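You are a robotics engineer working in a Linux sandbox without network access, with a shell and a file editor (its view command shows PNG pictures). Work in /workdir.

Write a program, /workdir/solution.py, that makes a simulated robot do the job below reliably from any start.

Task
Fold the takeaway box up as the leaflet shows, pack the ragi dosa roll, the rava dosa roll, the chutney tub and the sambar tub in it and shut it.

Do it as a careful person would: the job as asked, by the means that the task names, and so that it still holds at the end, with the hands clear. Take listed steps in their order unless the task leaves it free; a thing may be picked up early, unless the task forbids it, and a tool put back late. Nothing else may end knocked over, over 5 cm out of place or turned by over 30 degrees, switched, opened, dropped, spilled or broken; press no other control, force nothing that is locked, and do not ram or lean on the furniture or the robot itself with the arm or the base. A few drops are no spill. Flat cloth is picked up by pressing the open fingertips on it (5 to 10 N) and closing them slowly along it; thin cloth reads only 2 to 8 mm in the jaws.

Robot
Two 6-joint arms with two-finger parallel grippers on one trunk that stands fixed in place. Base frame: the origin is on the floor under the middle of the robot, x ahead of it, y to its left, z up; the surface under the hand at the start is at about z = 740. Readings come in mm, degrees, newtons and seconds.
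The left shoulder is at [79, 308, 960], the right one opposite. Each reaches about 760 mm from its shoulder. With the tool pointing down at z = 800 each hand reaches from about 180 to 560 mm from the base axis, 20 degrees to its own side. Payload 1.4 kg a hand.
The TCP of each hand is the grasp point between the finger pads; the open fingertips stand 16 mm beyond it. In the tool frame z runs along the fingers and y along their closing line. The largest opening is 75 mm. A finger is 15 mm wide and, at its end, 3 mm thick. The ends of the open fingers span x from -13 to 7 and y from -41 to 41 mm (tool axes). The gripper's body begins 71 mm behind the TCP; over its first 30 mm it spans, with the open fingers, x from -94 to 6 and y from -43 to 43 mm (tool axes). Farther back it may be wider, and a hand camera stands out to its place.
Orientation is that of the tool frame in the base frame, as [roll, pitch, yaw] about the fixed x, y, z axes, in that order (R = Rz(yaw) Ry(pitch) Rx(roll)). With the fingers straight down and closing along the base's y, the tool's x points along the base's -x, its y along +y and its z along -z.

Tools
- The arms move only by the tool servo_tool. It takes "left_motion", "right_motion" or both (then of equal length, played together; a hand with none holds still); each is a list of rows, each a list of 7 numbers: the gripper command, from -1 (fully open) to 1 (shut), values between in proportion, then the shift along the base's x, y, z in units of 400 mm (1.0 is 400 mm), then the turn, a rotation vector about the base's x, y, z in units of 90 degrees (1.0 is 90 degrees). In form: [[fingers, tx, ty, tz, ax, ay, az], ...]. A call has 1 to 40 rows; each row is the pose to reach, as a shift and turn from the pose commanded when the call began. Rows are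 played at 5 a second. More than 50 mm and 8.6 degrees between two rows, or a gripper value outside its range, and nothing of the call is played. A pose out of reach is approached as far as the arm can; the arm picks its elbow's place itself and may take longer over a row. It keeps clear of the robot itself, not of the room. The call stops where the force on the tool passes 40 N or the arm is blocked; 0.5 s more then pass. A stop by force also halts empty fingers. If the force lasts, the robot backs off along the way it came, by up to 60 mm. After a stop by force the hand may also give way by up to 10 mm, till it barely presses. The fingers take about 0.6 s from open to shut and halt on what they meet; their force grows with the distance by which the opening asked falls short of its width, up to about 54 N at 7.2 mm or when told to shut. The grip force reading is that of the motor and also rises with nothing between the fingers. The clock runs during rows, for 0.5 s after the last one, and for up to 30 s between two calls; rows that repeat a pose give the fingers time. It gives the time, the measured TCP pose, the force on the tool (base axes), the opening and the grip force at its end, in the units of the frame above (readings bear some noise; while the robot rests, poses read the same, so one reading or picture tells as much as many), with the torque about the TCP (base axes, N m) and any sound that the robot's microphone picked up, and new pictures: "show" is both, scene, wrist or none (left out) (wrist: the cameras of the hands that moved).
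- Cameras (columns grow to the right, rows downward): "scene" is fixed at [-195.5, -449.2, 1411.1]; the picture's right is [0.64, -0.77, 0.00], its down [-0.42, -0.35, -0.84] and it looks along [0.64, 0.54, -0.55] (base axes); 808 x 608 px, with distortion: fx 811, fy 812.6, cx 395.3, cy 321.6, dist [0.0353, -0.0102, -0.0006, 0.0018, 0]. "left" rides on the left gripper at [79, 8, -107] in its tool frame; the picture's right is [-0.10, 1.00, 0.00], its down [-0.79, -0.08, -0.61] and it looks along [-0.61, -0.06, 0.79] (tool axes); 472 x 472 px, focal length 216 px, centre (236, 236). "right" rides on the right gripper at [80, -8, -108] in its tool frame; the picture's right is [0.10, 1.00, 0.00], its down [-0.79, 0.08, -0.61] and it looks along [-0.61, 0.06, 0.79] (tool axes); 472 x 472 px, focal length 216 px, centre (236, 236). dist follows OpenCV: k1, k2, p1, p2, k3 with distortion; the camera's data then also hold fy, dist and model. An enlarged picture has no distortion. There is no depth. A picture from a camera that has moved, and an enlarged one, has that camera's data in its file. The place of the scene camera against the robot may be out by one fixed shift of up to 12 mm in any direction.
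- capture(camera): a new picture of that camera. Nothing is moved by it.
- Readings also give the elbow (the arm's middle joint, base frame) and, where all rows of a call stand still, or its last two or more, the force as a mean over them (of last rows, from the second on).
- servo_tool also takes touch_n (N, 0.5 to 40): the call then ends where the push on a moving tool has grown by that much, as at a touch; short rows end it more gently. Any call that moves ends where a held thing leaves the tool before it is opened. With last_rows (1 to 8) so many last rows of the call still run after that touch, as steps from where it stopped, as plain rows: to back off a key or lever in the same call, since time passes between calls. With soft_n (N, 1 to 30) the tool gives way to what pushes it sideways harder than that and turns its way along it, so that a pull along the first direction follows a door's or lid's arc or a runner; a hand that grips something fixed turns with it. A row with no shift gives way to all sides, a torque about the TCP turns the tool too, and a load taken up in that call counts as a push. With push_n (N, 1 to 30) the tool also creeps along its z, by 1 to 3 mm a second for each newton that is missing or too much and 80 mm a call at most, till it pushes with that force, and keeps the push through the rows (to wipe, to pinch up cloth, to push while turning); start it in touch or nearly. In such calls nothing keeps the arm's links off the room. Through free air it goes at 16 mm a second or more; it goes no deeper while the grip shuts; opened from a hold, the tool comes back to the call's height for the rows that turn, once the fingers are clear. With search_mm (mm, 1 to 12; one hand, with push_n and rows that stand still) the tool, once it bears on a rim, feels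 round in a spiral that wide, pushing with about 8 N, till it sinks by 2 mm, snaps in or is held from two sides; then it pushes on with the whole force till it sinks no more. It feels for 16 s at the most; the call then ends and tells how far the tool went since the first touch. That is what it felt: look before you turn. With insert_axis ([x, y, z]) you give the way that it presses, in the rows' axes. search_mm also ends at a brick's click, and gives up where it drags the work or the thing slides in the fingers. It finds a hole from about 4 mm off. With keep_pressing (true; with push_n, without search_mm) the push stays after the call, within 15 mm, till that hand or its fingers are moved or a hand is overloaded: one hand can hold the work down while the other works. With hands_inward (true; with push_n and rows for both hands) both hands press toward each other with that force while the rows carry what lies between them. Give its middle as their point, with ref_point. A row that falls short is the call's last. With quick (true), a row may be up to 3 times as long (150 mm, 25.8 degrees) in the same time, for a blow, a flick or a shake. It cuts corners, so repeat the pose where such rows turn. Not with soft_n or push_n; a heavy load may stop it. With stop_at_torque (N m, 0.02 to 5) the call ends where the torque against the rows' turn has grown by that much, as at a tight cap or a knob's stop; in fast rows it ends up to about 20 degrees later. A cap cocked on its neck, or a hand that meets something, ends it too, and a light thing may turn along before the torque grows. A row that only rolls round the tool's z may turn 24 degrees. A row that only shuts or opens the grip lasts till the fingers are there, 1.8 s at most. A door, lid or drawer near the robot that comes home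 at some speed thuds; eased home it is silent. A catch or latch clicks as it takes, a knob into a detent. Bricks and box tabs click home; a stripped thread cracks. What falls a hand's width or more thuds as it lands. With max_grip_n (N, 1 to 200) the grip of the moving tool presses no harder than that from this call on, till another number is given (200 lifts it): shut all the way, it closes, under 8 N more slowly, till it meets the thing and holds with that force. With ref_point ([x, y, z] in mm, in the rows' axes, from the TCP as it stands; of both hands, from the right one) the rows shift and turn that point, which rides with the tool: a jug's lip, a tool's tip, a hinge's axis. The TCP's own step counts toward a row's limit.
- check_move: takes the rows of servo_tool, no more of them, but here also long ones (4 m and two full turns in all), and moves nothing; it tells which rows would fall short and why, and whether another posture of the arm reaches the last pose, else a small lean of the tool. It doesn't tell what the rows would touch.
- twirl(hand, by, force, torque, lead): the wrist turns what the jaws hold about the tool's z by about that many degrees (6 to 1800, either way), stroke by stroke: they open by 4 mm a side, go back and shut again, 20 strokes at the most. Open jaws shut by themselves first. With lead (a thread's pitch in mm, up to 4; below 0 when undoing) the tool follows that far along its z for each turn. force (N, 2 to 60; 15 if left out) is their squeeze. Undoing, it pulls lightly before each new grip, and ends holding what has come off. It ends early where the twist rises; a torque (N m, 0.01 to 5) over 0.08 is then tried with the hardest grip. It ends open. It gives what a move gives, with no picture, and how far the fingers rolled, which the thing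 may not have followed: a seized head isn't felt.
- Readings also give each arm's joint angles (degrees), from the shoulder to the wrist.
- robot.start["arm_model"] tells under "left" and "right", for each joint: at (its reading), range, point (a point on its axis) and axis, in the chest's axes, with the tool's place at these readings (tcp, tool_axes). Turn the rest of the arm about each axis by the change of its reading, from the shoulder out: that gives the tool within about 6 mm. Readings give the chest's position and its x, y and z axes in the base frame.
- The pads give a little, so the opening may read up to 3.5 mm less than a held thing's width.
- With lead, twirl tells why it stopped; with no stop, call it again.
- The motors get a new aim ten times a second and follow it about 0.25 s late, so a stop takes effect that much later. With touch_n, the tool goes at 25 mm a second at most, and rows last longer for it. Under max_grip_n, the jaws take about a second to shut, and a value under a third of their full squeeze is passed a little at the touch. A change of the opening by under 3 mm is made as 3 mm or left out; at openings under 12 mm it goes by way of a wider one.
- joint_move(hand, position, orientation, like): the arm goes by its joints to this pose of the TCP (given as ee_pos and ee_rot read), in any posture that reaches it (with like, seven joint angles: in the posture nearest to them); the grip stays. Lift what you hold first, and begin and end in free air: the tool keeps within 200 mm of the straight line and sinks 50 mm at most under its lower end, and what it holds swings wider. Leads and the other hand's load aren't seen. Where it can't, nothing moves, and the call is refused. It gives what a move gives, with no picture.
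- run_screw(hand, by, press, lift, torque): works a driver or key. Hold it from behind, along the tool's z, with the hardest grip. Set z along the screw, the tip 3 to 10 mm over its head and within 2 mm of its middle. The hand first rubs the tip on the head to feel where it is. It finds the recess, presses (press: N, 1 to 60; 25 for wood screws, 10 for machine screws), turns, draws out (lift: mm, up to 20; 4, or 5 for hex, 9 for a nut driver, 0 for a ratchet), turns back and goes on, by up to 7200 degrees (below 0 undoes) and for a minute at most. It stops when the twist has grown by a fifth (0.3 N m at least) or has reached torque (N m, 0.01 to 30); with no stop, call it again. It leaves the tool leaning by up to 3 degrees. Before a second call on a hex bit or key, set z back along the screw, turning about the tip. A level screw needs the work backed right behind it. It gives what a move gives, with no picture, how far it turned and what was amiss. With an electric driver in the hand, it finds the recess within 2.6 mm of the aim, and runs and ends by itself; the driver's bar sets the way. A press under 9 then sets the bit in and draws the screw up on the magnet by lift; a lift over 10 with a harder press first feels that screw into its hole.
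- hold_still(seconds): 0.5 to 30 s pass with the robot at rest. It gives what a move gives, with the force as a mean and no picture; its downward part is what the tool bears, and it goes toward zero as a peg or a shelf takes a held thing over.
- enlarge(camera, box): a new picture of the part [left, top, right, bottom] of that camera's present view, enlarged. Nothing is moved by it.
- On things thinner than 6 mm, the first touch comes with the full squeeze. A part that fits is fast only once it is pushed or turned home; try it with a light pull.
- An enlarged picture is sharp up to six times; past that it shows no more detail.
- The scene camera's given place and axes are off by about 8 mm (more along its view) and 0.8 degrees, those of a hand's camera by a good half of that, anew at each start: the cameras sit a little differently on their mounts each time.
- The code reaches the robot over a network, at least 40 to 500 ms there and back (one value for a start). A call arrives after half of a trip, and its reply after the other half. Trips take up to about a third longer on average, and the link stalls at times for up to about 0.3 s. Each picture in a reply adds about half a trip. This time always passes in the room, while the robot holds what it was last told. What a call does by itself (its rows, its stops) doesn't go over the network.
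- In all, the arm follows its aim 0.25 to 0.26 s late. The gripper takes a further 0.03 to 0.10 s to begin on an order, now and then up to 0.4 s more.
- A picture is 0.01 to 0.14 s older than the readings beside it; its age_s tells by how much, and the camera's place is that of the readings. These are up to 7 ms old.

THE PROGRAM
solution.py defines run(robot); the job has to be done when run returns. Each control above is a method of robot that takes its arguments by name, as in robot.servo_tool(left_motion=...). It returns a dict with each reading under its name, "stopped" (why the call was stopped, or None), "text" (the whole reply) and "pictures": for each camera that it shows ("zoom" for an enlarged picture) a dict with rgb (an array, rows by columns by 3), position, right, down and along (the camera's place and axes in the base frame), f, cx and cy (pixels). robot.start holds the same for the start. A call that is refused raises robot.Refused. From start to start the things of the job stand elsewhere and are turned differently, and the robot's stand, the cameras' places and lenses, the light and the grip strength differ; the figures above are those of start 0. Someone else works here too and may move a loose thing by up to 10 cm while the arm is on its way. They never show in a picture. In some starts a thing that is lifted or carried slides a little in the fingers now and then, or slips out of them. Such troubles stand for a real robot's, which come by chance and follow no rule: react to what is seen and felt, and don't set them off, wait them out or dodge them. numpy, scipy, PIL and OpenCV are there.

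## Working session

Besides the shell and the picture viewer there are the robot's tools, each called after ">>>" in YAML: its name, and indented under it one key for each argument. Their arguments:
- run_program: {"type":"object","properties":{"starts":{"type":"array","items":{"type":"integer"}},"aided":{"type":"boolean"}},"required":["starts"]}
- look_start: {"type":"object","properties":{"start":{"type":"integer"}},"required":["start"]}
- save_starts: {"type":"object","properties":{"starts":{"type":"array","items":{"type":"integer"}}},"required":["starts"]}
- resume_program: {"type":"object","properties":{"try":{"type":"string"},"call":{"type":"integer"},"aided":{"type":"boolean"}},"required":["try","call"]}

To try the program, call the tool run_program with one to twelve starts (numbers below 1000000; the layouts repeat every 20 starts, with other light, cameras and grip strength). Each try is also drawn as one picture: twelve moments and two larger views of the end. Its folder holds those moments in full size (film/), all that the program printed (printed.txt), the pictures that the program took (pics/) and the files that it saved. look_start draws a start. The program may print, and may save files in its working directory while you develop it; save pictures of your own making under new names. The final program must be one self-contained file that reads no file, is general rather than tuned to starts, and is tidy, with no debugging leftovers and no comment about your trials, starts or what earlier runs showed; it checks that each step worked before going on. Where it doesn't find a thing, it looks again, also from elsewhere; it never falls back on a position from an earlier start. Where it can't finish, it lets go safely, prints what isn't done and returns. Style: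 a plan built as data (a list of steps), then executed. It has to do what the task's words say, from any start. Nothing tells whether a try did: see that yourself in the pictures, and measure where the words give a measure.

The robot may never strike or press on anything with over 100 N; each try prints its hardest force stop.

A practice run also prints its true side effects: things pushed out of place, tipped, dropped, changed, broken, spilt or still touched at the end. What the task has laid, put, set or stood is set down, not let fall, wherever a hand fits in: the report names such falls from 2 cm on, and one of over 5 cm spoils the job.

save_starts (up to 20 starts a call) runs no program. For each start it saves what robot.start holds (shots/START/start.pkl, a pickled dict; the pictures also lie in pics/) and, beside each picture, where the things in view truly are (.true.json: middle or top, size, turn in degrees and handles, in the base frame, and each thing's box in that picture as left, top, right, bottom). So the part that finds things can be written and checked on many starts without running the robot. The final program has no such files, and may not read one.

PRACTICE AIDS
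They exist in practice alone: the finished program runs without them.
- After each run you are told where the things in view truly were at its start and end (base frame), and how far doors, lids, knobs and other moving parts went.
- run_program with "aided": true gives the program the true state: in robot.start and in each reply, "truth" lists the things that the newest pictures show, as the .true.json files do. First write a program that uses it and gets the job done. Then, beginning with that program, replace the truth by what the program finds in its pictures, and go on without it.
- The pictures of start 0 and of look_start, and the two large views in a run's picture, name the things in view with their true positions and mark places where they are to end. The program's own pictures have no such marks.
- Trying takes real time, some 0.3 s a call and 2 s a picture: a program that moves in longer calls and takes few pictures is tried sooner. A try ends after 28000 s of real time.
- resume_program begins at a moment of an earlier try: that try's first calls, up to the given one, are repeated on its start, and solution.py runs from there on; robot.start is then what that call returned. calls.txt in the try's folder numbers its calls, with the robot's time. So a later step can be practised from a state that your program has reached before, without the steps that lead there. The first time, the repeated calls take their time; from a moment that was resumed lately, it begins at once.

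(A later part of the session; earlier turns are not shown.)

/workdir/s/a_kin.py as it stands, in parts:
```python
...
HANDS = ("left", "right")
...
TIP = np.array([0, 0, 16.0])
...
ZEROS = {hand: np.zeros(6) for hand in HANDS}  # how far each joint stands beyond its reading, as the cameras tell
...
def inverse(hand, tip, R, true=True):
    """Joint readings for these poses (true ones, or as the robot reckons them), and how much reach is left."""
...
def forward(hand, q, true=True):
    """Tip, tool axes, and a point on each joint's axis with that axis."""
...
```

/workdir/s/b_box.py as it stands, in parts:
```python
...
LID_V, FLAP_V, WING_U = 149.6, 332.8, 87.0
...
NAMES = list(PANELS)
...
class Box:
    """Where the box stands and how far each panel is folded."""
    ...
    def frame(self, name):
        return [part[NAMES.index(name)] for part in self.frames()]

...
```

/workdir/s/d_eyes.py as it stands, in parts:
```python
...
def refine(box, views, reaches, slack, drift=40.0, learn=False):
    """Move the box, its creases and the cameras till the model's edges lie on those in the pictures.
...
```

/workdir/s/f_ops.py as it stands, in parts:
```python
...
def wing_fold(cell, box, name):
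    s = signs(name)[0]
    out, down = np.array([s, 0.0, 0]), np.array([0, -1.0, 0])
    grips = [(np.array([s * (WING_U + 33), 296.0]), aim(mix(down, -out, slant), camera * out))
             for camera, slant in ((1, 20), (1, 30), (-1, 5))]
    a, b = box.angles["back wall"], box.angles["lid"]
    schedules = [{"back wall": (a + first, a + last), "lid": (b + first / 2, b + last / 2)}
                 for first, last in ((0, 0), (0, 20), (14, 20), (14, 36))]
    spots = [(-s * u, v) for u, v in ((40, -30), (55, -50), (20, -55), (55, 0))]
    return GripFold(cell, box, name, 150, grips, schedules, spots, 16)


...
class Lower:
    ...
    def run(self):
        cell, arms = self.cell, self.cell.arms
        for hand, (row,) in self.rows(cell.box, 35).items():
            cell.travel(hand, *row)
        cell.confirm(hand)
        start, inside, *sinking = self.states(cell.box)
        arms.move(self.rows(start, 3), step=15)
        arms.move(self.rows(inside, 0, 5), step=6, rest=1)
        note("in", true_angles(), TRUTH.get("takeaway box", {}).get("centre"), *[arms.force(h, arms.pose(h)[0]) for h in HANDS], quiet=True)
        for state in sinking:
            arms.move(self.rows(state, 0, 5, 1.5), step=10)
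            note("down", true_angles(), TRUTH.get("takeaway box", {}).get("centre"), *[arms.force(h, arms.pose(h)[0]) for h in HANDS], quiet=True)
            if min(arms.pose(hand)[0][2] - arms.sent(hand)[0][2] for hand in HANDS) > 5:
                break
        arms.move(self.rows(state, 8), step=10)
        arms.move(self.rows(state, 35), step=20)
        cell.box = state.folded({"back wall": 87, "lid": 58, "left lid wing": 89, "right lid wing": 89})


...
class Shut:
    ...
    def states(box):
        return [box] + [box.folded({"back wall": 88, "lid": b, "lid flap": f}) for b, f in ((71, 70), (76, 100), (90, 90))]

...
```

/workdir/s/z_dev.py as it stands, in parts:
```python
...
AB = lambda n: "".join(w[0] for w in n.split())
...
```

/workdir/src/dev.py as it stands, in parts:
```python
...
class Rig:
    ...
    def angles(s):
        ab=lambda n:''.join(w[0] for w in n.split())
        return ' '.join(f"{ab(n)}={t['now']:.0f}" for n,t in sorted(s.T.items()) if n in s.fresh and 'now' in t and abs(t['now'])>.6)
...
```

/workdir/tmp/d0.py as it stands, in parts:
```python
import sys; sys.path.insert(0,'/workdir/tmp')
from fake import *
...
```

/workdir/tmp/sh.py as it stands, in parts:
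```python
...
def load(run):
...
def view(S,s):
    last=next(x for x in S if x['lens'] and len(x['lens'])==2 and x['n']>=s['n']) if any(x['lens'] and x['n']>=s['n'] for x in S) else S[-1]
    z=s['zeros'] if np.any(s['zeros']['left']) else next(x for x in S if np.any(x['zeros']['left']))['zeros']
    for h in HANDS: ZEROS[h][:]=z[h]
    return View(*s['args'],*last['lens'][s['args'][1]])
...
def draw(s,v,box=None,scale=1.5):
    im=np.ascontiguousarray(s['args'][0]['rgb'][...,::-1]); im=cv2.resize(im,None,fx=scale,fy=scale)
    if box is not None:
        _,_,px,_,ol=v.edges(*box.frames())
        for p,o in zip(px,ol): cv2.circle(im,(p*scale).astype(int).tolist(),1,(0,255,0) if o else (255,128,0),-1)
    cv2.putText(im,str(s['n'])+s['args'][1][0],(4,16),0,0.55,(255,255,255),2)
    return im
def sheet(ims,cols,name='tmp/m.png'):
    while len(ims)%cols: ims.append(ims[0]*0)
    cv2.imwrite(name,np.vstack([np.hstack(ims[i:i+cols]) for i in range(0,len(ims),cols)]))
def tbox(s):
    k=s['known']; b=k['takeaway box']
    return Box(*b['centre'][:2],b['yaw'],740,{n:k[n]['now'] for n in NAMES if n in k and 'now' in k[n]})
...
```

```bash
cd /workdir; cat > tmp/fz.py <<'E'
"""fz.py RUN t0 t1 : fingertips in the true lid frame (w inward from the wing's hinge, s along, d depth)"""
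import sys; sys.path.insert(0,'/workdir/tmp')
from sh import *
run,t0,t1=sys.argv[1],float(sys.argv[2]),float(sys.argv[3])
L=pickle.load(open(f'runs/{run}/log.pkl','rb')); S=load(run)
for h in HANDS: ZEROS[h][:]=S[-1]['zeros'][h]
T={}
for rows,r in L:
    for t in r.get('truth',[]): T[t['name'].replace('takeaway box ','')]=t
    if not t0<=r['t']<=t1: continue
    b=T['takeaway box']; box=Box(*b['centre'][:2],b['yaw'],740,{n:T[n]['now'] for n in NAMES if n in T and 'now' in T[n]})
    sh,ax=box.frame('lid'); out=[]
    for h in HANDS:
        R=Rotation.from_euler('xyz',r[h+'_ee_rot'],degrees=True).as_matrix(); q=inverse(h,r[h+'_ee_pos']+R@TIP,R,true=False)[0]
        tip,R=forward(h,q)[:2]; u,v,d=(tip-sh)@ax
        if abs(u)<200:
            out.append(f"{h[0]} u={u:.0f} s={v-LID_V:.0f} d={d:.0f} z={tip[2]-740:.0f} Z={np.round(R[:,2]@ax,2).tolist()} X={np.round(R[:,0]@ax,1).tolist()}")
            if h in rows: out.append('cmd %.0f,%.0f,%.0f'%tuple((rows[h][-1][0]-sh)@ax-[0,LID_V,0]))
    print('%.0f'%r['t'],*out,*['%s=%.0f'%(AB(n),box.angles[n]) for n in ('back wall','lid','left lid wing','right lid wing','lid flap')],r['stopped'] or '')
E
python3 tmp/fz.py 072_start6 1308 1323; python3 tmp/fz.py 072_start6 1455 1468;echo; python3 tmp/fz.py 072_start15 1160 1171; python3 tmp/fz.py 072_start15 1216 1229
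```

```text
1311 l u=-127 s=126 d=28 z=166 Z=[0.59, -0.67, -0.44] X=[-0.1, -0.6, 0.8] cmd -127,125,27 bw=42 l=32 llw=79 rlw=68 lf=67 
1314 l u=-127 s=125 d=28 z=165 Z=[0.59, -0.67, -0.44] X=[-0.1, -0.6, 0.8] r u=142 s=129 d=15 z=165 Z=[-0.78, -0.61, -0.15] X=[-0.3, 0.2, 0.9] cmd 140,127,15 bw=42 l=32 llw=79 rlw=68 lf=67 
1316 l u=-103 s=124 d=29 z=164 Z=[0.6, -0.67, -0.44] X=[-0.1, -0.6, 0.8] cmd -103,125,28 r u=100 s=129 d=16 z=165 Z=[-0.79, -0.6, -0.14] X=[-0.3, 0.2, 0.9] cmd 100,127,15 bw=42 l=32 llw=79 rlw=68 lf=67 
1318 l u=-86 s=127 d=3 z=169 Z=[0.63, -0.71, -0.31] X=[-0.1, -0.4, 0.9] cmd -83,128,5 r u=71 s=128 d=-13 z=168 Z=[-0.8, -0.6, -0.01] X=[-0.3, 0.4, 0.9] cmd 71,129,-11 bw=51 l=33 llw=83 rlw=68 lf=67 
1320 l u=-88 s=130 d=10 z=169 Z=[0.63, -0.78, 0.04] X=[-0.0, 0.0, 1.0] cmd -85,133,11 r u=71 s=124 d=-10 z=170 Z=[-0.8, -0.53, 0.27] X=[-0.3, 0.7, 0.6] cmd 71,125,-8 bw=68 l=42 llw=82 rlw=68 lf=67 
1322 l u=-89 s=138 d=13 z=155 Z=[0.63, -0.73, 0.27] X=[-0.0, 0.3, 0.9] cmd -86,139,12 r u=71 s=125 d=-7 z=157 Z=[-0.8, -0.43, 0.42] X=[-0.3, 0.9, 0.4] cmd 72,125,-5 bw=79 l=48 llw=81 rlw=68 lf=67 
1455 bw=41 l=31 llw=77 rlw=68 lf=66 
1458 l u=-128 s=131 d=12 z=165 Z=[0.75, -0.51, -0.42] X=[-0.0, -0.6, 0.8] cmd -127,129,13 bw=41 l=31 llw=77 rlw=68 lf=66 
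1460 l u=-128 s=131 d=12 z=165 Z=[0.75, -0.51, -0.42] X=[-0.0, -0.6, 0.8] r u=139 s=133 d=5 z=164 Z=[-0.64, -0.72, -0.26] X=[-0.2, -0.1, 1.0] cmd 140,131,5 bw=41 l=31 llw=77 rlw=68 lf=66 
1462 l u=-99 s=127 d=19 z=163 Z=[0.75, -0.51, -0.42] X=[0.0, -0.6, 0.8] cmd -98,127,20 r u=104 s=129 d=15 z=164 Z=[-0.64, -0.72, -0.26] X=[-0.2, -0.1, 1.0] cmd 104,128,14 bw=41 l=31 llw=77 rlw=68 lf=66 
1464 l u=-83 s=128 d=10 z=165 Z=[0.76, -0.54, -0.37] X=[0.0, -0.6, 0.8] cmd -74,131,15 r u=87 s=130 d=5 z=166 Z=[-0.64, -0.74, -0.21] X=[-0.2, -0.1, 1.0] cmd 79,134,7 bw=44 l=32 llw=92 rlw=87 lf=66 
1467 l u=-82 s=126 d=10 z=168 Z=[0.76, -0.65, -0.04] X=[0.0, -0.1, 1.0] cmd -74,133,13 r u=88 s=126 d=6 z=169 Z=[-0.64, -0.74, 0.21] X=[-0.2, 0.4, 0.9] cmd 80,131,4 bw=63 l=42 llw=92 rlw=90 lf=66 

1162 l u=-143 s=126 d=17 z=159 Z=[0.78, -0.57, -0.24] X=[0.4, 0.1, 0.9] cmd -143,127,17 bw=41 l=28 llw=73 rlw=78 lf=68 
1165 l u=-143 s=126 d=17 z=159 Z=[0.78, -0.57, -0.24] X=[0.4, 0.1, 0.9] r u=123 s=130 d=17 z=164 Z=[-0.74, -0.49, -0.47] X=[-0.0, -0.7, 0.7] cmd 123,130,17 bw=41 l=28 llw=73 rlw=78 lf=68 
1166 l u=-110 s=127 d=17 z=161 Z=[0.79, -0.57, -0.24] X=[0.4, 0.1, 0.9] cmd -110,127,17 r u=92 s=129 d=22 z=165 Z=[-0.74, -0.48, -0.46] X=[-0.0, -0.7, 0.7] cmd 92,129,21 bw=41 l=28 llw=73 rlw=78 lf=68 
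1168 l u=-75 s=128 d=-10 z=165 Z=[0.8, -0.6, -0.08] X=[0.3, 0.3, 0.9] cmd -74,130,-10 r u=84 s=131 d=4 z=170 Z=[-0.75, -0.53, -0.4] X=[-0.1, -0.5, 0.8] cmd 81,131,5 bw=48 l=30 llw=73 rlw=83 lf=68 
1170 l u=-72 s=124 d=-6 z=170 Z=[0.8, -0.54, 0.25] X=[0.3, 0.7, 0.6] cmd -72,124,-5 r u=86 s=133 d=13 z=174 Z=[-0.75, -0.66, -0.1] X=[-0.1, -0.0, 1.0] cmd 85,133,13 bw=68 l=40 llw=73 rlw=82 lf=68 
1219 l u=-141 s=128 d=21 z=163 Z=[0.75, -0.48, -0.46] X=[0.0, -0.7, 0.7] cmd -140,128,21 bw=40 l=28 llw=66 rlw=78 lf=67 
1221 l u=-141 s=127 d=21 z=162 Z=[0.75, -0.49, -0.46] X=[0.0, -0.7, 0.7] r u=127 s=134 d=15 z=166 Z=[-0.65, -0.7, -0.3] X=[-0.2, -0.2, 1.0] cmd 127,131,15 bw=40 l=28 llw=66 rlw=78 lf=67 
1223 l u=-111 s=125 d=26 z=162 Z=[0.75, -0.48, -0.45] X=[0.0, -0.7, 0.7] cmd -110,126,25 r u=91 s=133 d=18 z=166 Z=[-0.65, -0.7, -0.3] X=[-0.2, -0.2, 1.0] cmd 92,131,16 bw=40 l=28 llw=66 rlw=78 lf=67 
1224 l u=-86 s=129 d=26 z=165 Z=[0.77, -0.48, -0.43] X=[-0.0, -0.7, 0.7] cmd -81,131,30 r u=76 s=134 d=22 z=168 Z=[-0.66, -0.69, -0.3] X=[-0.2, -0.2, 1.0] cmd 71,136,21 bw=40 l=28 llw=96 rlw=104 lf=67 
1227 l u=-84 s=85 d=133 z=172 Z=[0.78, -0.41, -0.48] X=[0.0, -0.8, 0.7] cmd -83,85,134 r u=72 s=94 d=124 z=176 Z=[-0.68, -0.64, -0.36] X=[-0.2, -0.3, 0.9] cmd 72,93,123 bw=35 l=25 llw=73 rlw=78 lf=67 
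1229 l u=-84 s=50 d=168 z=159 Z=[0.78, -0.41, -0.47] X=[0.0, -0.8, 0.7] cmd -83,49,168 r u=73 s=58 d=159 z=161 Z=[-0.68, -0.64, -0.36] X=[-0.2, -0.3, 0.9] cmd 74,57,157 bw=35 l=25 llw=73 rlw=78 lf=67 
```

```bash
cd /workdir; cat > tmp/two.py <<'E'
import sys; sys.path.insert(0,'/workdir/tmp')
from sh import *
ims=[]
for a in sys.argv[2:]:
    run,n=a.split(':'); S=load(run); s=min(S,key=lambda s:abs(s['n']-int(n))); v=view(S,s)
    fit=next((x['fit'] for x in S if x['n']>=s['n'] and 'fit' in x),None); box=fit and Box(*fit[0],740,fit[1])
    if box: refine(box,[v],(5,4,3),{},drift=0.1)
    ims.append(draw(s,v,box,float(sys.argv[1])))
sheet(ims,min(len(ims),3 if len(ims)!=4 else 2))
E
python3 tmp/two.py 1.1 072_start6:661 072_start15:621 072_start6:702
```

```text
(no output)
```

View /workdir/tmp/m.png

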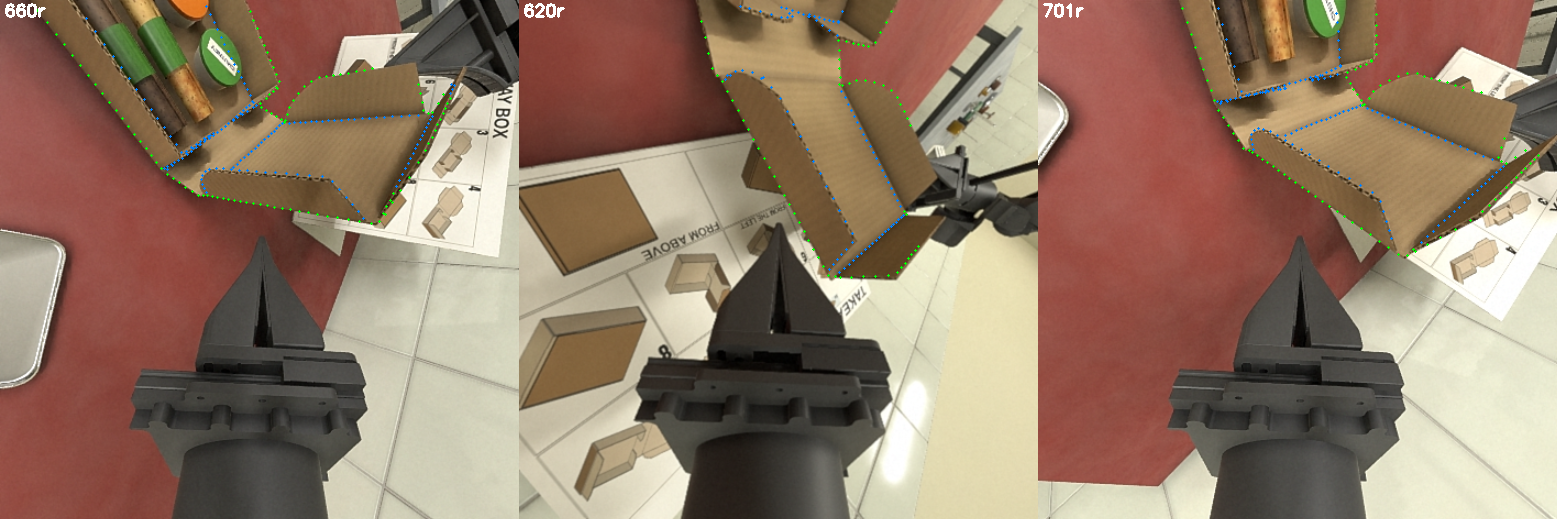

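```bash
cd /workdir; for s in 5 6 15 8 17; do echo == $s; grep -v "spot\|lane" runs/072_start$s/detail.txt | grep -A2 "\] lid flap" | grep -v "^--" | sed 's/ fw=.. wt=[0-9()]* iw=[0-9()]*//; s/ r[fb]e=[0-9()]*//g; s/ l[fb]e=[0-9()]*//g; s/ [lr]s=[0-9()]*//g' | cut -c1-200; done; echo; for s in 5 6 15 8 17 10 12; do grep "lid wing [lr]" runs/072_start$s/detail.txt | cut -d' ' -f3- | cut -c1-120; done
```

```text
== 5
[518 t=1159] lid flap left {'bw': 68, 'l': 46, 'lf': -7} {'bw': 38, 'l': 26, 'lf': 124} 14 fw=90 iw=91 llw=75 l=49 lf=-7 wt=88
[520 t=1166]   top 3 fw=89 iw=91 llw=74 l=82 lf=100 wt=88
[532 t=1198] survey [385.  -2. 258.] [-4.6 -5.8 -0.2] [0.84, 0.83] bw=11 l=37 lf=57 rlw=79 llw=77
[541 t=1219] lid flap right {'bw': 31, 'l': 47, 'lf': 71} {'bw': 11, 'l': 35, 'lf': 119} 21 fw=90 iw=91 l=51 lf=73 rlw=76 wt=88
[542 t=1224]   top 2 fw=90 iw=91 l=36 lf=120 rlw=76 wt=88
[554 t=1257] survey [385.  -2. 258.] [-6.3 -6.7 -1.1] [0.84, 0.87] bw=11 l=37 lf=68 rlw=79 llw=77
== 6
[564 t=1110] lid flap right {'bw': 63, 'l': 41, 'lf': 3} {'bw': 33, 'l': 21, 'lf': 124} 21 fw=90 iw=94 l=46 rlw=69 wt=85
[566 t=1116]   top 2 fw=90 iw=94 l=30 lf=120 rlw=69 wt=85
[578 t=1144] survey [364.  14. 258.] [ 1.6 -5.4 -0.7] [0.82, 0.93] bw=40 l=34 lf=67 rlw=70 llw=78
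== 15
[514 t=944] lid flap left {'bw': 62, 'l': 39, 'lf': 8} {'bw': 32, 'l': 19, 'lf': 124} 23 bw=60 fw=90 iw=98 llw=73 l=42 lf=8 wt=82
[516 t=949]   top 2 fw=90 iw=98 llw=73 l=25 lf=123 rlw=78 wt=82
[528 t=977] survey [368. -16. 280.] [2.7 7.2 0.9] [0.91, 0.81] bw=40 l=28 lf=72 rlw=79 llw=75
== 8
[565 t=1046] lid flap left {'bw': 63, 'l': 39, 'lf': 6} {'bw': 33, 'l': 19, 'lf': 124} 18 fw=90 iw=91 llw=70 l=42 lf=5 wt=88
[567 t=1052]   top 3 fw=90 iw=91 llw=69 l=71 lf=101 wt=88
[579 t=1082] survey [383.   3. -90.] [-0.5  7.7  0.9] [0.86, 0.83] bw=13 l=28 lf=57 rlw=85 llw=71
[596 t=1114] lid flap left {'bw': 33, 'l': 38, 'lf': 57} {'bw': 9, 'l': 24, 'lf': 124} 22 fw=90 iw=91 llw=69 l=44 lf=63 wt=88
[598 t=1120]   top 2 fw=90 iw=91 llw=69 l=22 lf=125 wt=88
[610 t=1150] survey [347.  20. -91.] [1.6 5.6 1. ] [0.79, 0.88] bw=10 l=28 lf=70 rlw=84 llw=70
== 17
[515 t=1172] lid flap right {'bw': 69, 'l': 45, 'lf': -5} {'bw': 41, 'l': 26, 'lf': 115} 20 fw=90 iw=95 l=49 lf=-7 rlw=76 wt=84
[517 t=1178]   top 2 fw=90 iw=95 l=68 lf=101 rlw=76 wt=84
[529 t=1213] survey [375. -36. -79.] [-8.7  5.4  1.3] [0.88, 0.86] bw=18 l=30 lf=60 rlw=78 llw=79
[538 t=1236] lid flap left {'bw': 38, 'l': 40, 'lf': 60} {'bw': 17, 'l': 28, 'lf': 116} 14 fw=90 iw=95 llw=77 l=47 lf=64 wt=84
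[539 t=1241]   top 2 fw=90 iw=95 llw=77 l=25 lf=118 wt=84
[551 t=1278] survey [375. -36. -79.] [-9.4  5.8  0.9] [0.88, 0.88] bw=20 l=32 lf=68 rlw=77 llw=79

left lid wing left {'bw': 60, 'l': 44, 'llw': 11} {'bw': 71, 'l': 49, 'llw': 75} 23 fw=90 iw=91 lfe=90 llw=11 l=44 lf=-9
right lid wing right {'bw': 59, 'l': 43, 'rlw': -1} {'bw': 71, 'l': 49, 'rlw': 79} 20 fw=90 iw=91 lbe=88 lfe=90 ls=90 l=
left lid wing left {'bw': 47, 'l': 35, 'llw': 39} {'bw': 64, 'l': 43, 'llw': 135} 19 fw=90 iw=91 lfe=90 llw=40 l=37 lf=-
right lid wing right {'bw': 48, 'l': 37, 'rlw': 55} {'bw': 64, 'l': 45, 'rlw': 135} 15 fw=89 iw=91 lbe=87 lfe=90 ls=90 l
left lid wing left {'bw': 58, 'l': 38, 'llw': 0} {'bw': 64, 'l': 41, 'llw': 144} 17 fw=90 iw=94 lfe=90 ls=90 l=38 lf=-13
right lid wing right {'bw': 56, 'l': 38, 'rlw': 0} {'bw': 75, 'l': 47, 'rlw': 128} 14 fw=90 iw=94 lbe=88 lfe=90 ls=90 l=
right lid wing right {'bw': 59, 'l': 33, 'rlw': 16} {'bw': 64, 'l': 35, 'rlw': 144} 15 fw=90 iw=98 lbe=88 lfe=90 ls=90 l
left lid wing left {'bw': 55, 'l': 34, 'llw': 15} {'bw': 60, 'l': 37, 'llw': 135} 15 fw=90 iw=98 lfe=90 llw=15 ls=90 l=3
right lid wing right {'bw': 61, 'l': 33, 'rlw': -2} {'bw': 67, 'l': 36, 'rlw': 150} 14 fw=90 iw=91 lfe=90 ls=89 l=40 lf=
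left lid wing left {'bw': 57, 'l': 37, 'llw': 0} {'bw': 76, 'l': 46, 'llw': 128} 15 fw=89 iw=91 lfe=90 l=39 lf=-14 rbe=8
right lid wing right {'bw': 61, 'l': 42, 'rlw': -3} {'bw': 66, 'l': 45, 'rlw': 141} 17 fw=90 iw=95 lfe=90 ls=90 l=46 lf=
left lid wing left {'bw': 59, 'l': 41, 'llw': 15} {'bw': 73, 'l': 48, 'llw': 103} 16 fw=90 iw=95 lfe=90 llw=13 l=41 lf=-
left lid wing left {'bw': 47, 'l': 34, 'llw': 56} {'bw': 63, 'l': 42, 'llw': 136} 14 fw=90 iw=95 lfe=90 llw=57 ls=90 l=3
right lid wing right {'bw': 61, 'l': 35, 'rlw': -2} {'bw': 66, 'l': 38, 'rlw': 142} 18 fw=90 iw=90 lfe=90 ls=89 l=38 lf=
left lid wing left {'bw': 56, 'l': 37, 'llw': 0} {'bw': 74, 'l': 46, 'llw': 128} 16 fw=89 iw=90 lfe=90 l=38 lf=-16 rbe=9
left lid wing left {'bw': 46, 'l': 35, 'llw': 13} {'bw': 64, 'l': 43, 'llw': 133} 17 fw=90 iw=95 lfe=90 llw=13 ls=90 l=3
right lid wing right {'bw': 58, 'l': 40, 'rlw': 14} {'bw': 63, 'l': 42, 'rlw': 142} 14 fw=90 iw=95 lbe=88 lfe=90 ls=90 l
```

```bash
cd /workdir; grep -v "spot\|lane" runs/072_start0/detail.txt | tail -13 | cut -c1-200; grep -v "spot\|lane" runs/072_start12/detail.txt | grep -B1 -A3 "arrange front" | head -8| cut -c1-200; grep -h "arrange" runs/072_start0/detail.txt | cut -c1-100
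```

```text
[384 t=756] 756s fw -2 (0)
[384 t=756] arrange front wall [309.5  82.9 168.8] 30 None
[386 t=759] confirm [313.  83. 170.] [ 2.3 -5.4 -0.1] [0.78] [ 0.5  0.4 -0.1 -0.3  0.  -1.3] wt=3 iw=5(1) rs=91 rfe=88 rbe=90 ls=90 llw=-5(0) lfe=85 lbe=91
[393 t=768] confirm [310.  84. 169.] [-1.4 -4.2 -0.7] [0.79] [ 0.  -0.   0.   0.3 -0.1 -1.4] wt=3 iw=5(1) rs=91 rfe=88 rbe=90 ls=90 llw=-5 lfe=85 lbe=91
[402 t=781] confirm [309.  83. 169.] [-2.7 -4.8 -0.9] [0.49] [-0.6  0.4  0.   0.   0.1 -3.1] wt=3 iw=5(2) rs=90 rfe=88 rbe=90 ls=90 llw=-5 lfe=85 lbe=91
[413 t=804] survey [311.  83. 169.] [-0.9 -5.1 -1.2] [0.81, 0.84] iw=4 lf=-4(0) rs=91 rfe=88 rbe=90 ls=90 llw=-4(0) lfe=85 lbe=91
[413 t=804] 804s fw -1 (0)
[413 t=804] arrange front wall [311.1  82.9 168.8] 32 None
[415 t=807] confirm [315.  82. 170.] [ 2.6 -6.2 -0.3] [0.77] [ 0.5  0.4 -0.1 -0.3  0.1 -1.1] iw=4 lf=-4(0) rs=91 rfe=88 rbe=90 ls=90 llw=-4(0) lfe=85 lbe=91
[422 t=816] confirm [311.  83. 169.] [-1.  -5.  -0.7] [0.8] [ 0.   0.   0.   0.3 -0.1 -1.2] iw=4 lf=-4 rs=91 rfe=88 rbe=90 ls=90 llw=-4 lfe=85 lbe=91
[431 t=829] confirm [312.  83. 169.] [-2.7 -5.2 -0.7] [0.54] [-0.7  0.3  0.  -0.1  0.  -3.3] iw=4 lf=-4 rs=91 rfe=88 rbe=90 ls=90 llw=-4 lfe=85 lbe=91
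[442 t=852] survey [316.  81. 169.] [-1.2 -5.5 -1.4] [0.8, 0.83] wt=4 iw=5(1) lf=-4(0) rs=91 rfe=87 rbe=90 ls=90 llw=-4(0) lfe=85 lbe=91
[442 t=852] 852s fw -2 (0)
[324 t=654] 654s rbe 91 (90)
[324 t=654] arrange front wall [389.6  36.8 180.5] 31 None
[326 t=658] confirm [389.  37. 181.] [-7.7 -1.5 -0.3] [0.8] [ 0.3  0.1 -0.   0.  -0.1 -0.8] rs=91 rfe=91 rbe=91 ls=91 llw=-3 lfe=83(87) lbe=87
[332 t=666] confirm [385.  36. 181.] [-12.1  -3.1  -0.4] [0.79] [ 0.2  0.   0.   0.4  0.1 -0.2] rs=91 rfe=91 rbe=91 ls=91 llw=-3 lfe=83(87) lbe=87
[341 t=682] confirm [388.  34. 180.] [-10.2  -2.7  -0.7] [0.58] [-0.8  0.1  0.  -0.3  0.1 -5.2] rs=91 rfe=91 rbe=91 ls=91 llw=-3 lfe=83(87) lbe=87
--
[351 t=702] 702s fw 1 (0)
[351 t=702] arrange front wall [388.5  34.1 181.2] 31 None
[29 t=47] arrange right side [419.8 244.9 157.3] 22 [370.  140.  157.3]
[42 t=78] arrange right side [377.7 165.1 159.2] 26 None
[89 t=149] arrange left side [378. 166. 159.] 14 None
[135 t=221] arrange right front ear [382.2 165.9 159.3] 34 None
[159 t=280] arrange left back ear [383.2 167.9 159.4] 23 None
[183 t=334] arrange left back ear [382.5 167.7 159.2] 19 None
[206 t=381] arrange left back ear [382.8 167.6 159.2] 26 [350.  80. 160.]
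[239 t=449] arrange left front ear [350.5  79.1 158.7] 24 None
[261 t=496] arrange left front ear [350.2  79.8 159. ] 28 None
[285 t=552] arrange right back ear [353.8  83.8 158.9] 23 [390. 240. 180.]
[316 t=619] arrange right back ear [391.3 239.7 177.9] 14 [390. 100. 150.]
[347 t=690] arrange front wall [389.5  98.7 149.6] 28 [310.  80. 170.]
[384 t=756] arrange front wall [309.5  82.9 168.8] 30 None
[413 t=804] arrange front wall [311.1  82.9 168.8] 32 None
```

```bash
cd /workdir; python3 tmp/two.py 1.1 072_start0:431 072_start12:341 072_start10:9999; sed -n 1,250p s/d_eyes.py
```

```text
# ------------------------------------------------------------------ seeing

TABLE = 740.0
CAMERA = np.array([79.5, 0, -123.5])  # from the fingertips, in the tool's axes
FINGERTIPS = np.array([[5.5, -39, -2.5], [5.5, 39, -2.5]])  # where that camera sees the open fingers end
HAND_ERROR = np.array([0.7, 0.7, 0.7, 3, 3, 3])  # turn and shift that the joints' zeros leave unexplained
CARD_COLOUR = np.array([0.145, 0.255, np.log(180)])
ZERO_ERROR = np.radians([0.7, 0.8, 1, 2.5, 2.5, 4])
COLOURS = {"table": (0.6, 0.1, 0.25, 0.22), "green": (-0.5, 0.8, 0.35, 0.5), "orange": (0.56, 0.95, 0.22, 0.58),
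           "golden": (0.31, 0.62, 0.17, 0.22), "brown": (0.235, 0.235, 0.065, 0.09), "steel": (0.05, 0.11, 0.09, 0.1)}


def ramp(value, low, high):
    return np.clip((value - low) / (high - low), 0, 1)


def edge_table():
    """Points along the panels' edges, and the half planes that bound each panel."""
    points, fences = [], np.zeros((len(NAMES), 6, 3))
    for index, (parent, crease, away, outline) in enumerate(PANELS.values()):
        outline = np.array(outline, float)
        for k, (a, b) in enumerate(zip(outline, np.roll(outline, -1, axis=0))):
            out = unit((b - a)[::-1] * [1, -1])
            out *= np.sign(out @ (a - outline.mean(axis=0)))
            fences[index, k] = *out, out @ a
            if parent is None or abs((a - crease) @ away) + abs((b - crease) @ away) > 1:
                count = int(norm(b - a) / 8)
                points += [(index, *(a + (b - a) * (i + 0.5) / count), *unit(b - a)) for i in range(count)]
    points = np.array(points)
    return points[:, 0].astype(int), points[:, 1:3], points[:, 3:], fences


EDGE_PANEL, EDGE_POINT, EDGE_WAY, FENCES = edge_table()
CORNERS = np.array([(outline + outline[-1:] * 2)[:6] for _, _, _, outline in PANELS.values()])
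HANGS_ON = np.eye(len(NAMES), dtype=bool)
for child, parent in enumerate(PARENTS):
    HANGS_ON[child] |= HANGS_ON[parent]


def sample(image, pixels):
    pixels = np.asarray(pixels, np.float32) - 0.5
    return cv2.remap(image, pixels.reshape(len(pixels), -1, 2), None, cv2.INTER_LINEAR).reshape(pixels.shape[:-1])


def colours(picture):
    """For each pixel, as logarithms: red over green, green over blue, and brightness."""
    rgb = picture["rgb"].astype(np.float32)
    if picture.get("dist") is not None:
        lens = np.array([[picture["f"], 0, picture["cx"]], [0, picture.get("fy", picture["f"]), picture["cy"]], [0, 0, 1]])
        rgb = cv2.undistort(rgb, lens, np.array(picture["dist"], float))
    light = np.log(cv2.GaussianBlur(rgb, (0, 0), 0.8) + 4)
    return np.dstack([light[..., :2] - light[..., 1:], light.max(axis=-1)])


def tint_of(pictures):
    """A camera's colour cast: first guessed from the grey gripper, then told by the card."""
    pixels = np.array([colours(picture) for picture in pictures])
    card = np.median(pixels[:, 330:460, 190:290], axis=(0, 1, 2)) + CARD_COLOUR
    pixels = pixels[:, :240:2, ::2]
    for _ in range(4):
        near = pixels[(norm((pixels - card)[..., :2]) < 0.08) & (pixels[..., 2] > np.log(100))]
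        card = np.median(near, axis=0) if len(near) > 500 else np.r_[card[:2], CARD_COLOUR[2]]
    return card - CARD_COLOUR


class View:
    """A picture from a hand's camera, sorted by colour, with the place from which it was taken."""

    def __init__(self, picture, hand, q, other_arm, tint, mount):
        self.f, self.centre = picture["f"], np.array([picture["cx"], picture["cy"]], float)
        tip, R = forward(hand, q, true=False)[:2]
        self.hand, self.q, self.mount, self.error = hand, q, mount, np.zeros(6)
        self.offset, self.facing = (picture["position"] - tip) @ R, [picture[k] for k in ("right", "down", "along")] @ R
        self.shift(0)

        red, yellow, bright = np.moveaxis(colours(picture) - tint, -1, 0).astype(np.float32, order="C")
        shade = ramp(bright, np.log(150), np.log(100))
        self.red, self.yellow = red, yellow
        self.card = ramp(yellow - 0.09 * shade, 0.15, 0.22) * ramp(red - 0.3 * yellow, 0.42, 0.2) * ramp(red, -0.08, 0.06)
        boxed = cv2.morphologyEx(self.card + self.like("green") + self.like("orange"), cv2.MORPH_CLOSE, np.ones((27, 27)))
        self.verdict = self.card - (1 - self.card) * np.maximum(boxed < 0.5, self.like("table"))
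        self.slopes = [cv2.Sobel(bright, -1, dx, 1 - dx) / 8 for dx in (1, 0)]

        self.dark = (np.hypot(red, yellow - 0.03) < 0.19) & (bright < np.log(105))
        self.hidden = cv2.morphologyEx(self.dark.astype(np.uint8), cv2.MORPH_OPEN, np.ones((3, 3)))
        self.hide(other_arm, RADII + 6)

    def hide(self, centres, radii):
        """Leave out what these balls cover."""
        for pixel, depth, radius in zip(*self.project(centres), np.resize(radii, len(centres))):
            if depth > radius:
                cv2.circle(self.hidden, pixel.astype(int).tolist(), int(radius * self.f / depth), 1, -1)
        self.clear = 1 - cv2.dilate(self.hidden, np.ones((7, 7))).astype(np.float32)
        self.votes = cv2.resize(self.verdict * (1 - self.hidden), None, fx=0.25, fy=0.25, interpolation=cv2.INTER_AREA)

    def shift(self, change):
        """Correct the hand's pose: a turn about its fingertips (degrees) and a shift."""
        self.error = self.error + change
        tip, R, self.joint_points, self.joint_axes = forward(self.hand, self.q)
        self.tip, self.R = tip + self.error[3:], Rotation.from_rotvec(self.error[:3], degrees=True).as_matrix() @ R
        self.eye, self.axes = self.tip + self.R @ (self.offset + self.mount), self.facing @ self.R.T

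    def like(self, colour):
        red, yellow, red_spread, yellow_spread = COLOURS[colour]
        return ramp(np.hypot((self.red - red) / red_spread, (self.yellow - yellow) / yellow_spread), 1.3, 0.7)

    def project(self, points):
        seen = (points - self.eye) @ self.axes.T
        return self.centre + self.f * seen[..., :2] / np.maximum(seen[..., 2:], 1), seen[..., 2]

    def rays(self, pixels):
        return (pixels - self.centre) / self.f @ self.axes[:2] + self.axes[2]

    def mount_error(self):
        """How far the camera sits from its given place, told by where the open fingertips show."""
        lines, sums = [], []
        for fingertip in self.tip + FINGERTIPS @ self.R.T:
            left, top = self.project(fingertip)[0].astype(int) - 26
            rows, columns = np.nonzero(self.hidden[top:top + 52, left:left + 52])
            if not len(rows) or rows.min() < 2:
                return np.full(3, np.nan)
            top += rows.min() - 2
            rows, columns = np.nonzero(self.dark[top:top + 20, left:left + 52])
            end = [left + columns[rows <= rows.min() + 1].mean() + 0.5, top + rows.min()]
            ray = unit(self.rays(np.array(end)))
            lines.append(np.eye(3) - np.outer(ray, ray))
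            sums.append(lines[-1] @ (fingertip - self.eye))
        return self.mount + np.linalg.solve(sum(lines), sum(sums)) @ self.R

    def cast(self, shifts, axes, pixels):
        """Which panel each pixel shows (-1 for none), and at what depth."""
        eye = np.einsum("pk,pkj->pj", self.eye - shifts, axes)[:, None]
        rays = self.rays(pixels) @ axes
        depth = -eye[..., 2] / (rays[..., 2] + 1e-9)
        flat = eye[..., :2] + times(depth, rays[..., :2])
        inside = (flat @ np.swapaxes(FENCES[..., :2], 1, 2) <= FENCES[:, None, :, 2] + 1).all(axis=-1)
        depth = np.where(inside & (depth > 0), depth, 1e6)
        return np.where(depth.min(axis=0) < 1e6, depth.argmin(axis=0), -1), depth.min(axis=0)

    def edges(self, shifts, axes):
        """The box's edges that should show: panel, point, pixel, direction across, and whether it is an outline."""
        points = shifts[EDGE_PANEL] + np.einsum("nij,nj->ni", axes[EDGE_PANEL, :, :2], EDGE_POINT)
        pixels, depth = self.project(points)
        keep = (depth > 30) & (np.abs(pixels - self.centre) < self.centre - 4).all(axis=1)
        keep &= sample(self.clear, pixels) > 0.5
        panel, points, pixels, depth = EDGE_PANEL[keep], points[keep], pixels[keep], depth[keep]
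        ways = np.einsum("nij,nj->ni", axes[panel, :, :2], EDGE_WAY[keep])
        across = unit((self.project(points + ways)[0] - pixels + 1e-9)[:, ::-1] * [1, -1])
        shown, reach = self.cast(shifts, axes, np.concatenate([pixels, pixels + 3 * across, pixels - 3 * across]))
        _, ahead, behind = shown.reshape(3, -1)
        outline = (ahead < 0) != (behind < 0)
        tilt = np.abs(dot(axes[ahead, :, 2], axes[behind, :, 2]))
        step = np.maximum(*(np.abs(dot(points - shifts[beside], axes[beside, :, 2])) for beside in (ahead, behind)))
        keep = (reach[:len(depth)] > depth - 4) & (outline | (tilt < cos(30)) | (step > 5))
        across *= np.where(behind < 0, -1, 1)[:, None]
        faces = axes[panel, :, 2] * CARD / 2
        points = points + times(outline * np.sign(dot(self.project(points + faces)[0] - pixels, across)), faces)
        return panel[keep], points[keep], self.project(points[keep])[0], across[keep], outline[keep]

    def contrast(self, pixels, across, outline, reach):
        """How much each edge shows at each whole offset within reach."""
        if not len(pixels):
            return np.zeros((0, 2 * reach + 1))
        line = pixels[:, None] + np.arange(-reach - 3, reach + 4)[:, None] * across[:, None]
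        slope = np.abs(sum(sample(image, line) * across[:, k:k + 1] for k, image in enumerate(self.slopes)))
        crease = np.tanh(cv2.filter2D(slope, -1, np.array([[1, 2, 3, 2, 1]]) / 9) / 0.05)
        card = sample(self.card, line)
        rim = cv2.filter2D(card, -1, np.array([[1, 2, 3, 0, -3, -2, -1]]) / 6)
        inner = crease * cv2.filter2D(card, -1, np.ones((1, 7)) / 7)
        return (np.where(outline[:, None], rim, inner) * sample(self.clear, line))[:, 3:-3]

    def support(self, shifts, axes):
        """How well each of the box's edges shows just where it should, and which of them are outlines."""
        _, _, pixels, across, outline = self.edges(shifts, axes)
        return (self.contrast(pixels, across, outline, 2) * [0.8, 1, 1, 1, 0.8]).max(axis=1), outline

    def cover(self, shifts, axes):
        """The votes within the box's silhouette: 1 for card, -1 for something else, 0 where the robot is."""
        mask = np.zeros(self.votes.shape, np.uint8)
        pixels, depth = self.project(shifts[:, None] + CORNERS @ np.swapaxes(axes[..., :2], 1, 2))
        for outline in (pixels.clip(-8000, 8000) * 4 - 8).astype(np.int32)[depth.min(axis=1) > 5]:
            cv2.fillConvexPoly(mask, outline, 1, shift=4)
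        return self.votes[mask > 0]


def refine(box, views, reaches, slack, drift=40.0, learn=False):
    """Move the box, its creases and the cameras till the model's edges lie on those in the pictures.

    slack: how far each crease may be off; drift: how far the box may be; learn: find the joints' zeros too.
    """
    start = np.r_[box.origin[:2], box.yaw, [box.angles[name] for name in NAMES]]
    spreads = np.r_[drift, drift, drift / 2.5, [slack.get(name, 0.7) for name in NAMES],
                    np.tile(ZERO_ERROR, 2), np.tile(HAND_ERROR, len(views))]
    now, zeros = start.copy(), len(start)
    for reach in reaches:
        shifts, axes = box.frames()
        hinges, lines = shifts + np.einsum("pij,pj->pi", axes, CREASES), np.einsum("pij,pj->pi", axes, CREASE_LINES)
        lines[0] = 0
        normal = np.diag(spreads ** -2)
        pull = -np.concatenate([now - start, *ZEROS.values()] + [view.error for view in views]) / spreads ** 2
        for k, view in enumerate(views):
            panel, points, pixels, across, outline = view.edges(shifts, axes)
            contrast = view.contrast(pixels, across, outline, reach)
            offsets = np.arange(-reach, reach + 1)
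            peak = np.argmax(contrast * (1 - 0.5 * np.abs(offsets) / reach), axis=1)
            near = np.maximum(contrast - 0.5 * contrast.max(axis=1, initial=0)[:, None], 0)
            near *= np.abs(offsets - offsets[peak, None]) <= 2
            miss = near @ offsets / (near.sum(axis=1) + 1e-6)
            weight = ramp(contrast[np.arange(len(peak)), peak], 0.25, 0.7) * np.where(outline, 1, 0.4 * (reach < 9))
            weight /= (1 + (3 * miss / reach) ** 2) * (2 + reach / 3) ** 2
            sideways = across @ view.axes[:2] - times(dot(across, pixels - view.centre) / view.f, view.axes[2])
            gain = times(view.f / view.project(points)[1], sideways)

            def swing(pivots, directions):
                return dot(np.cross(points[:, None] - pivots, gain[:, None]), directions)

            J = np.zeros((len(panel), len(spreads)))
            J[:, :3] = np.c_[gain[:, :2], np.radians(swing(box.origin, UP))]
            J[:, 3:zeros] = np.radians(swing(hinges, lines)) * HANGS_ON[panel]
            J[:, zeros + 6 * HANDS.index(view.hand):][:, :6] = -swing(view.joint_points, view.joint_axes) * learn
            J[:, zeros + 12 + 6 * k:][:, :6] = -np.c_[np.radians(swing(view.tip, np.eye(3))), gain]
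            normal += J.T @ times(weight, J)
            pull += J.T @ (weight * miss)
        change = np.linalg.solve(normal, pull)
        now += change[:zeros]
        parts = change[zeros:].reshape(-1, 6)
        for hand, part in zip(HANDS, parts):
            ZEROS[hand] += part * learn
        for view, part in zip(views, parts[2:]):
            view.shift(part)
        box = Box(*now[:3], box.origin[2], dict(zip(NAMES, now[3:])))
    return box


def calibrate(box, views):
    """Fit the box and the joints' zeros, afresh, to pictures from many postures."""
    for zeros in ZEROS.values():
        zeros[:] = 0
    for view in views:
        view.shift(-view.error)
    return refine(box, views, (24, 16, 16, 12, 12, 8, 8, 5, 4, 3, 3), {}, learn=True)


def overlap(box, views):
    return sum(view.cover(*box.frames()).sum() for view in views)


def likeness(box, views):
```

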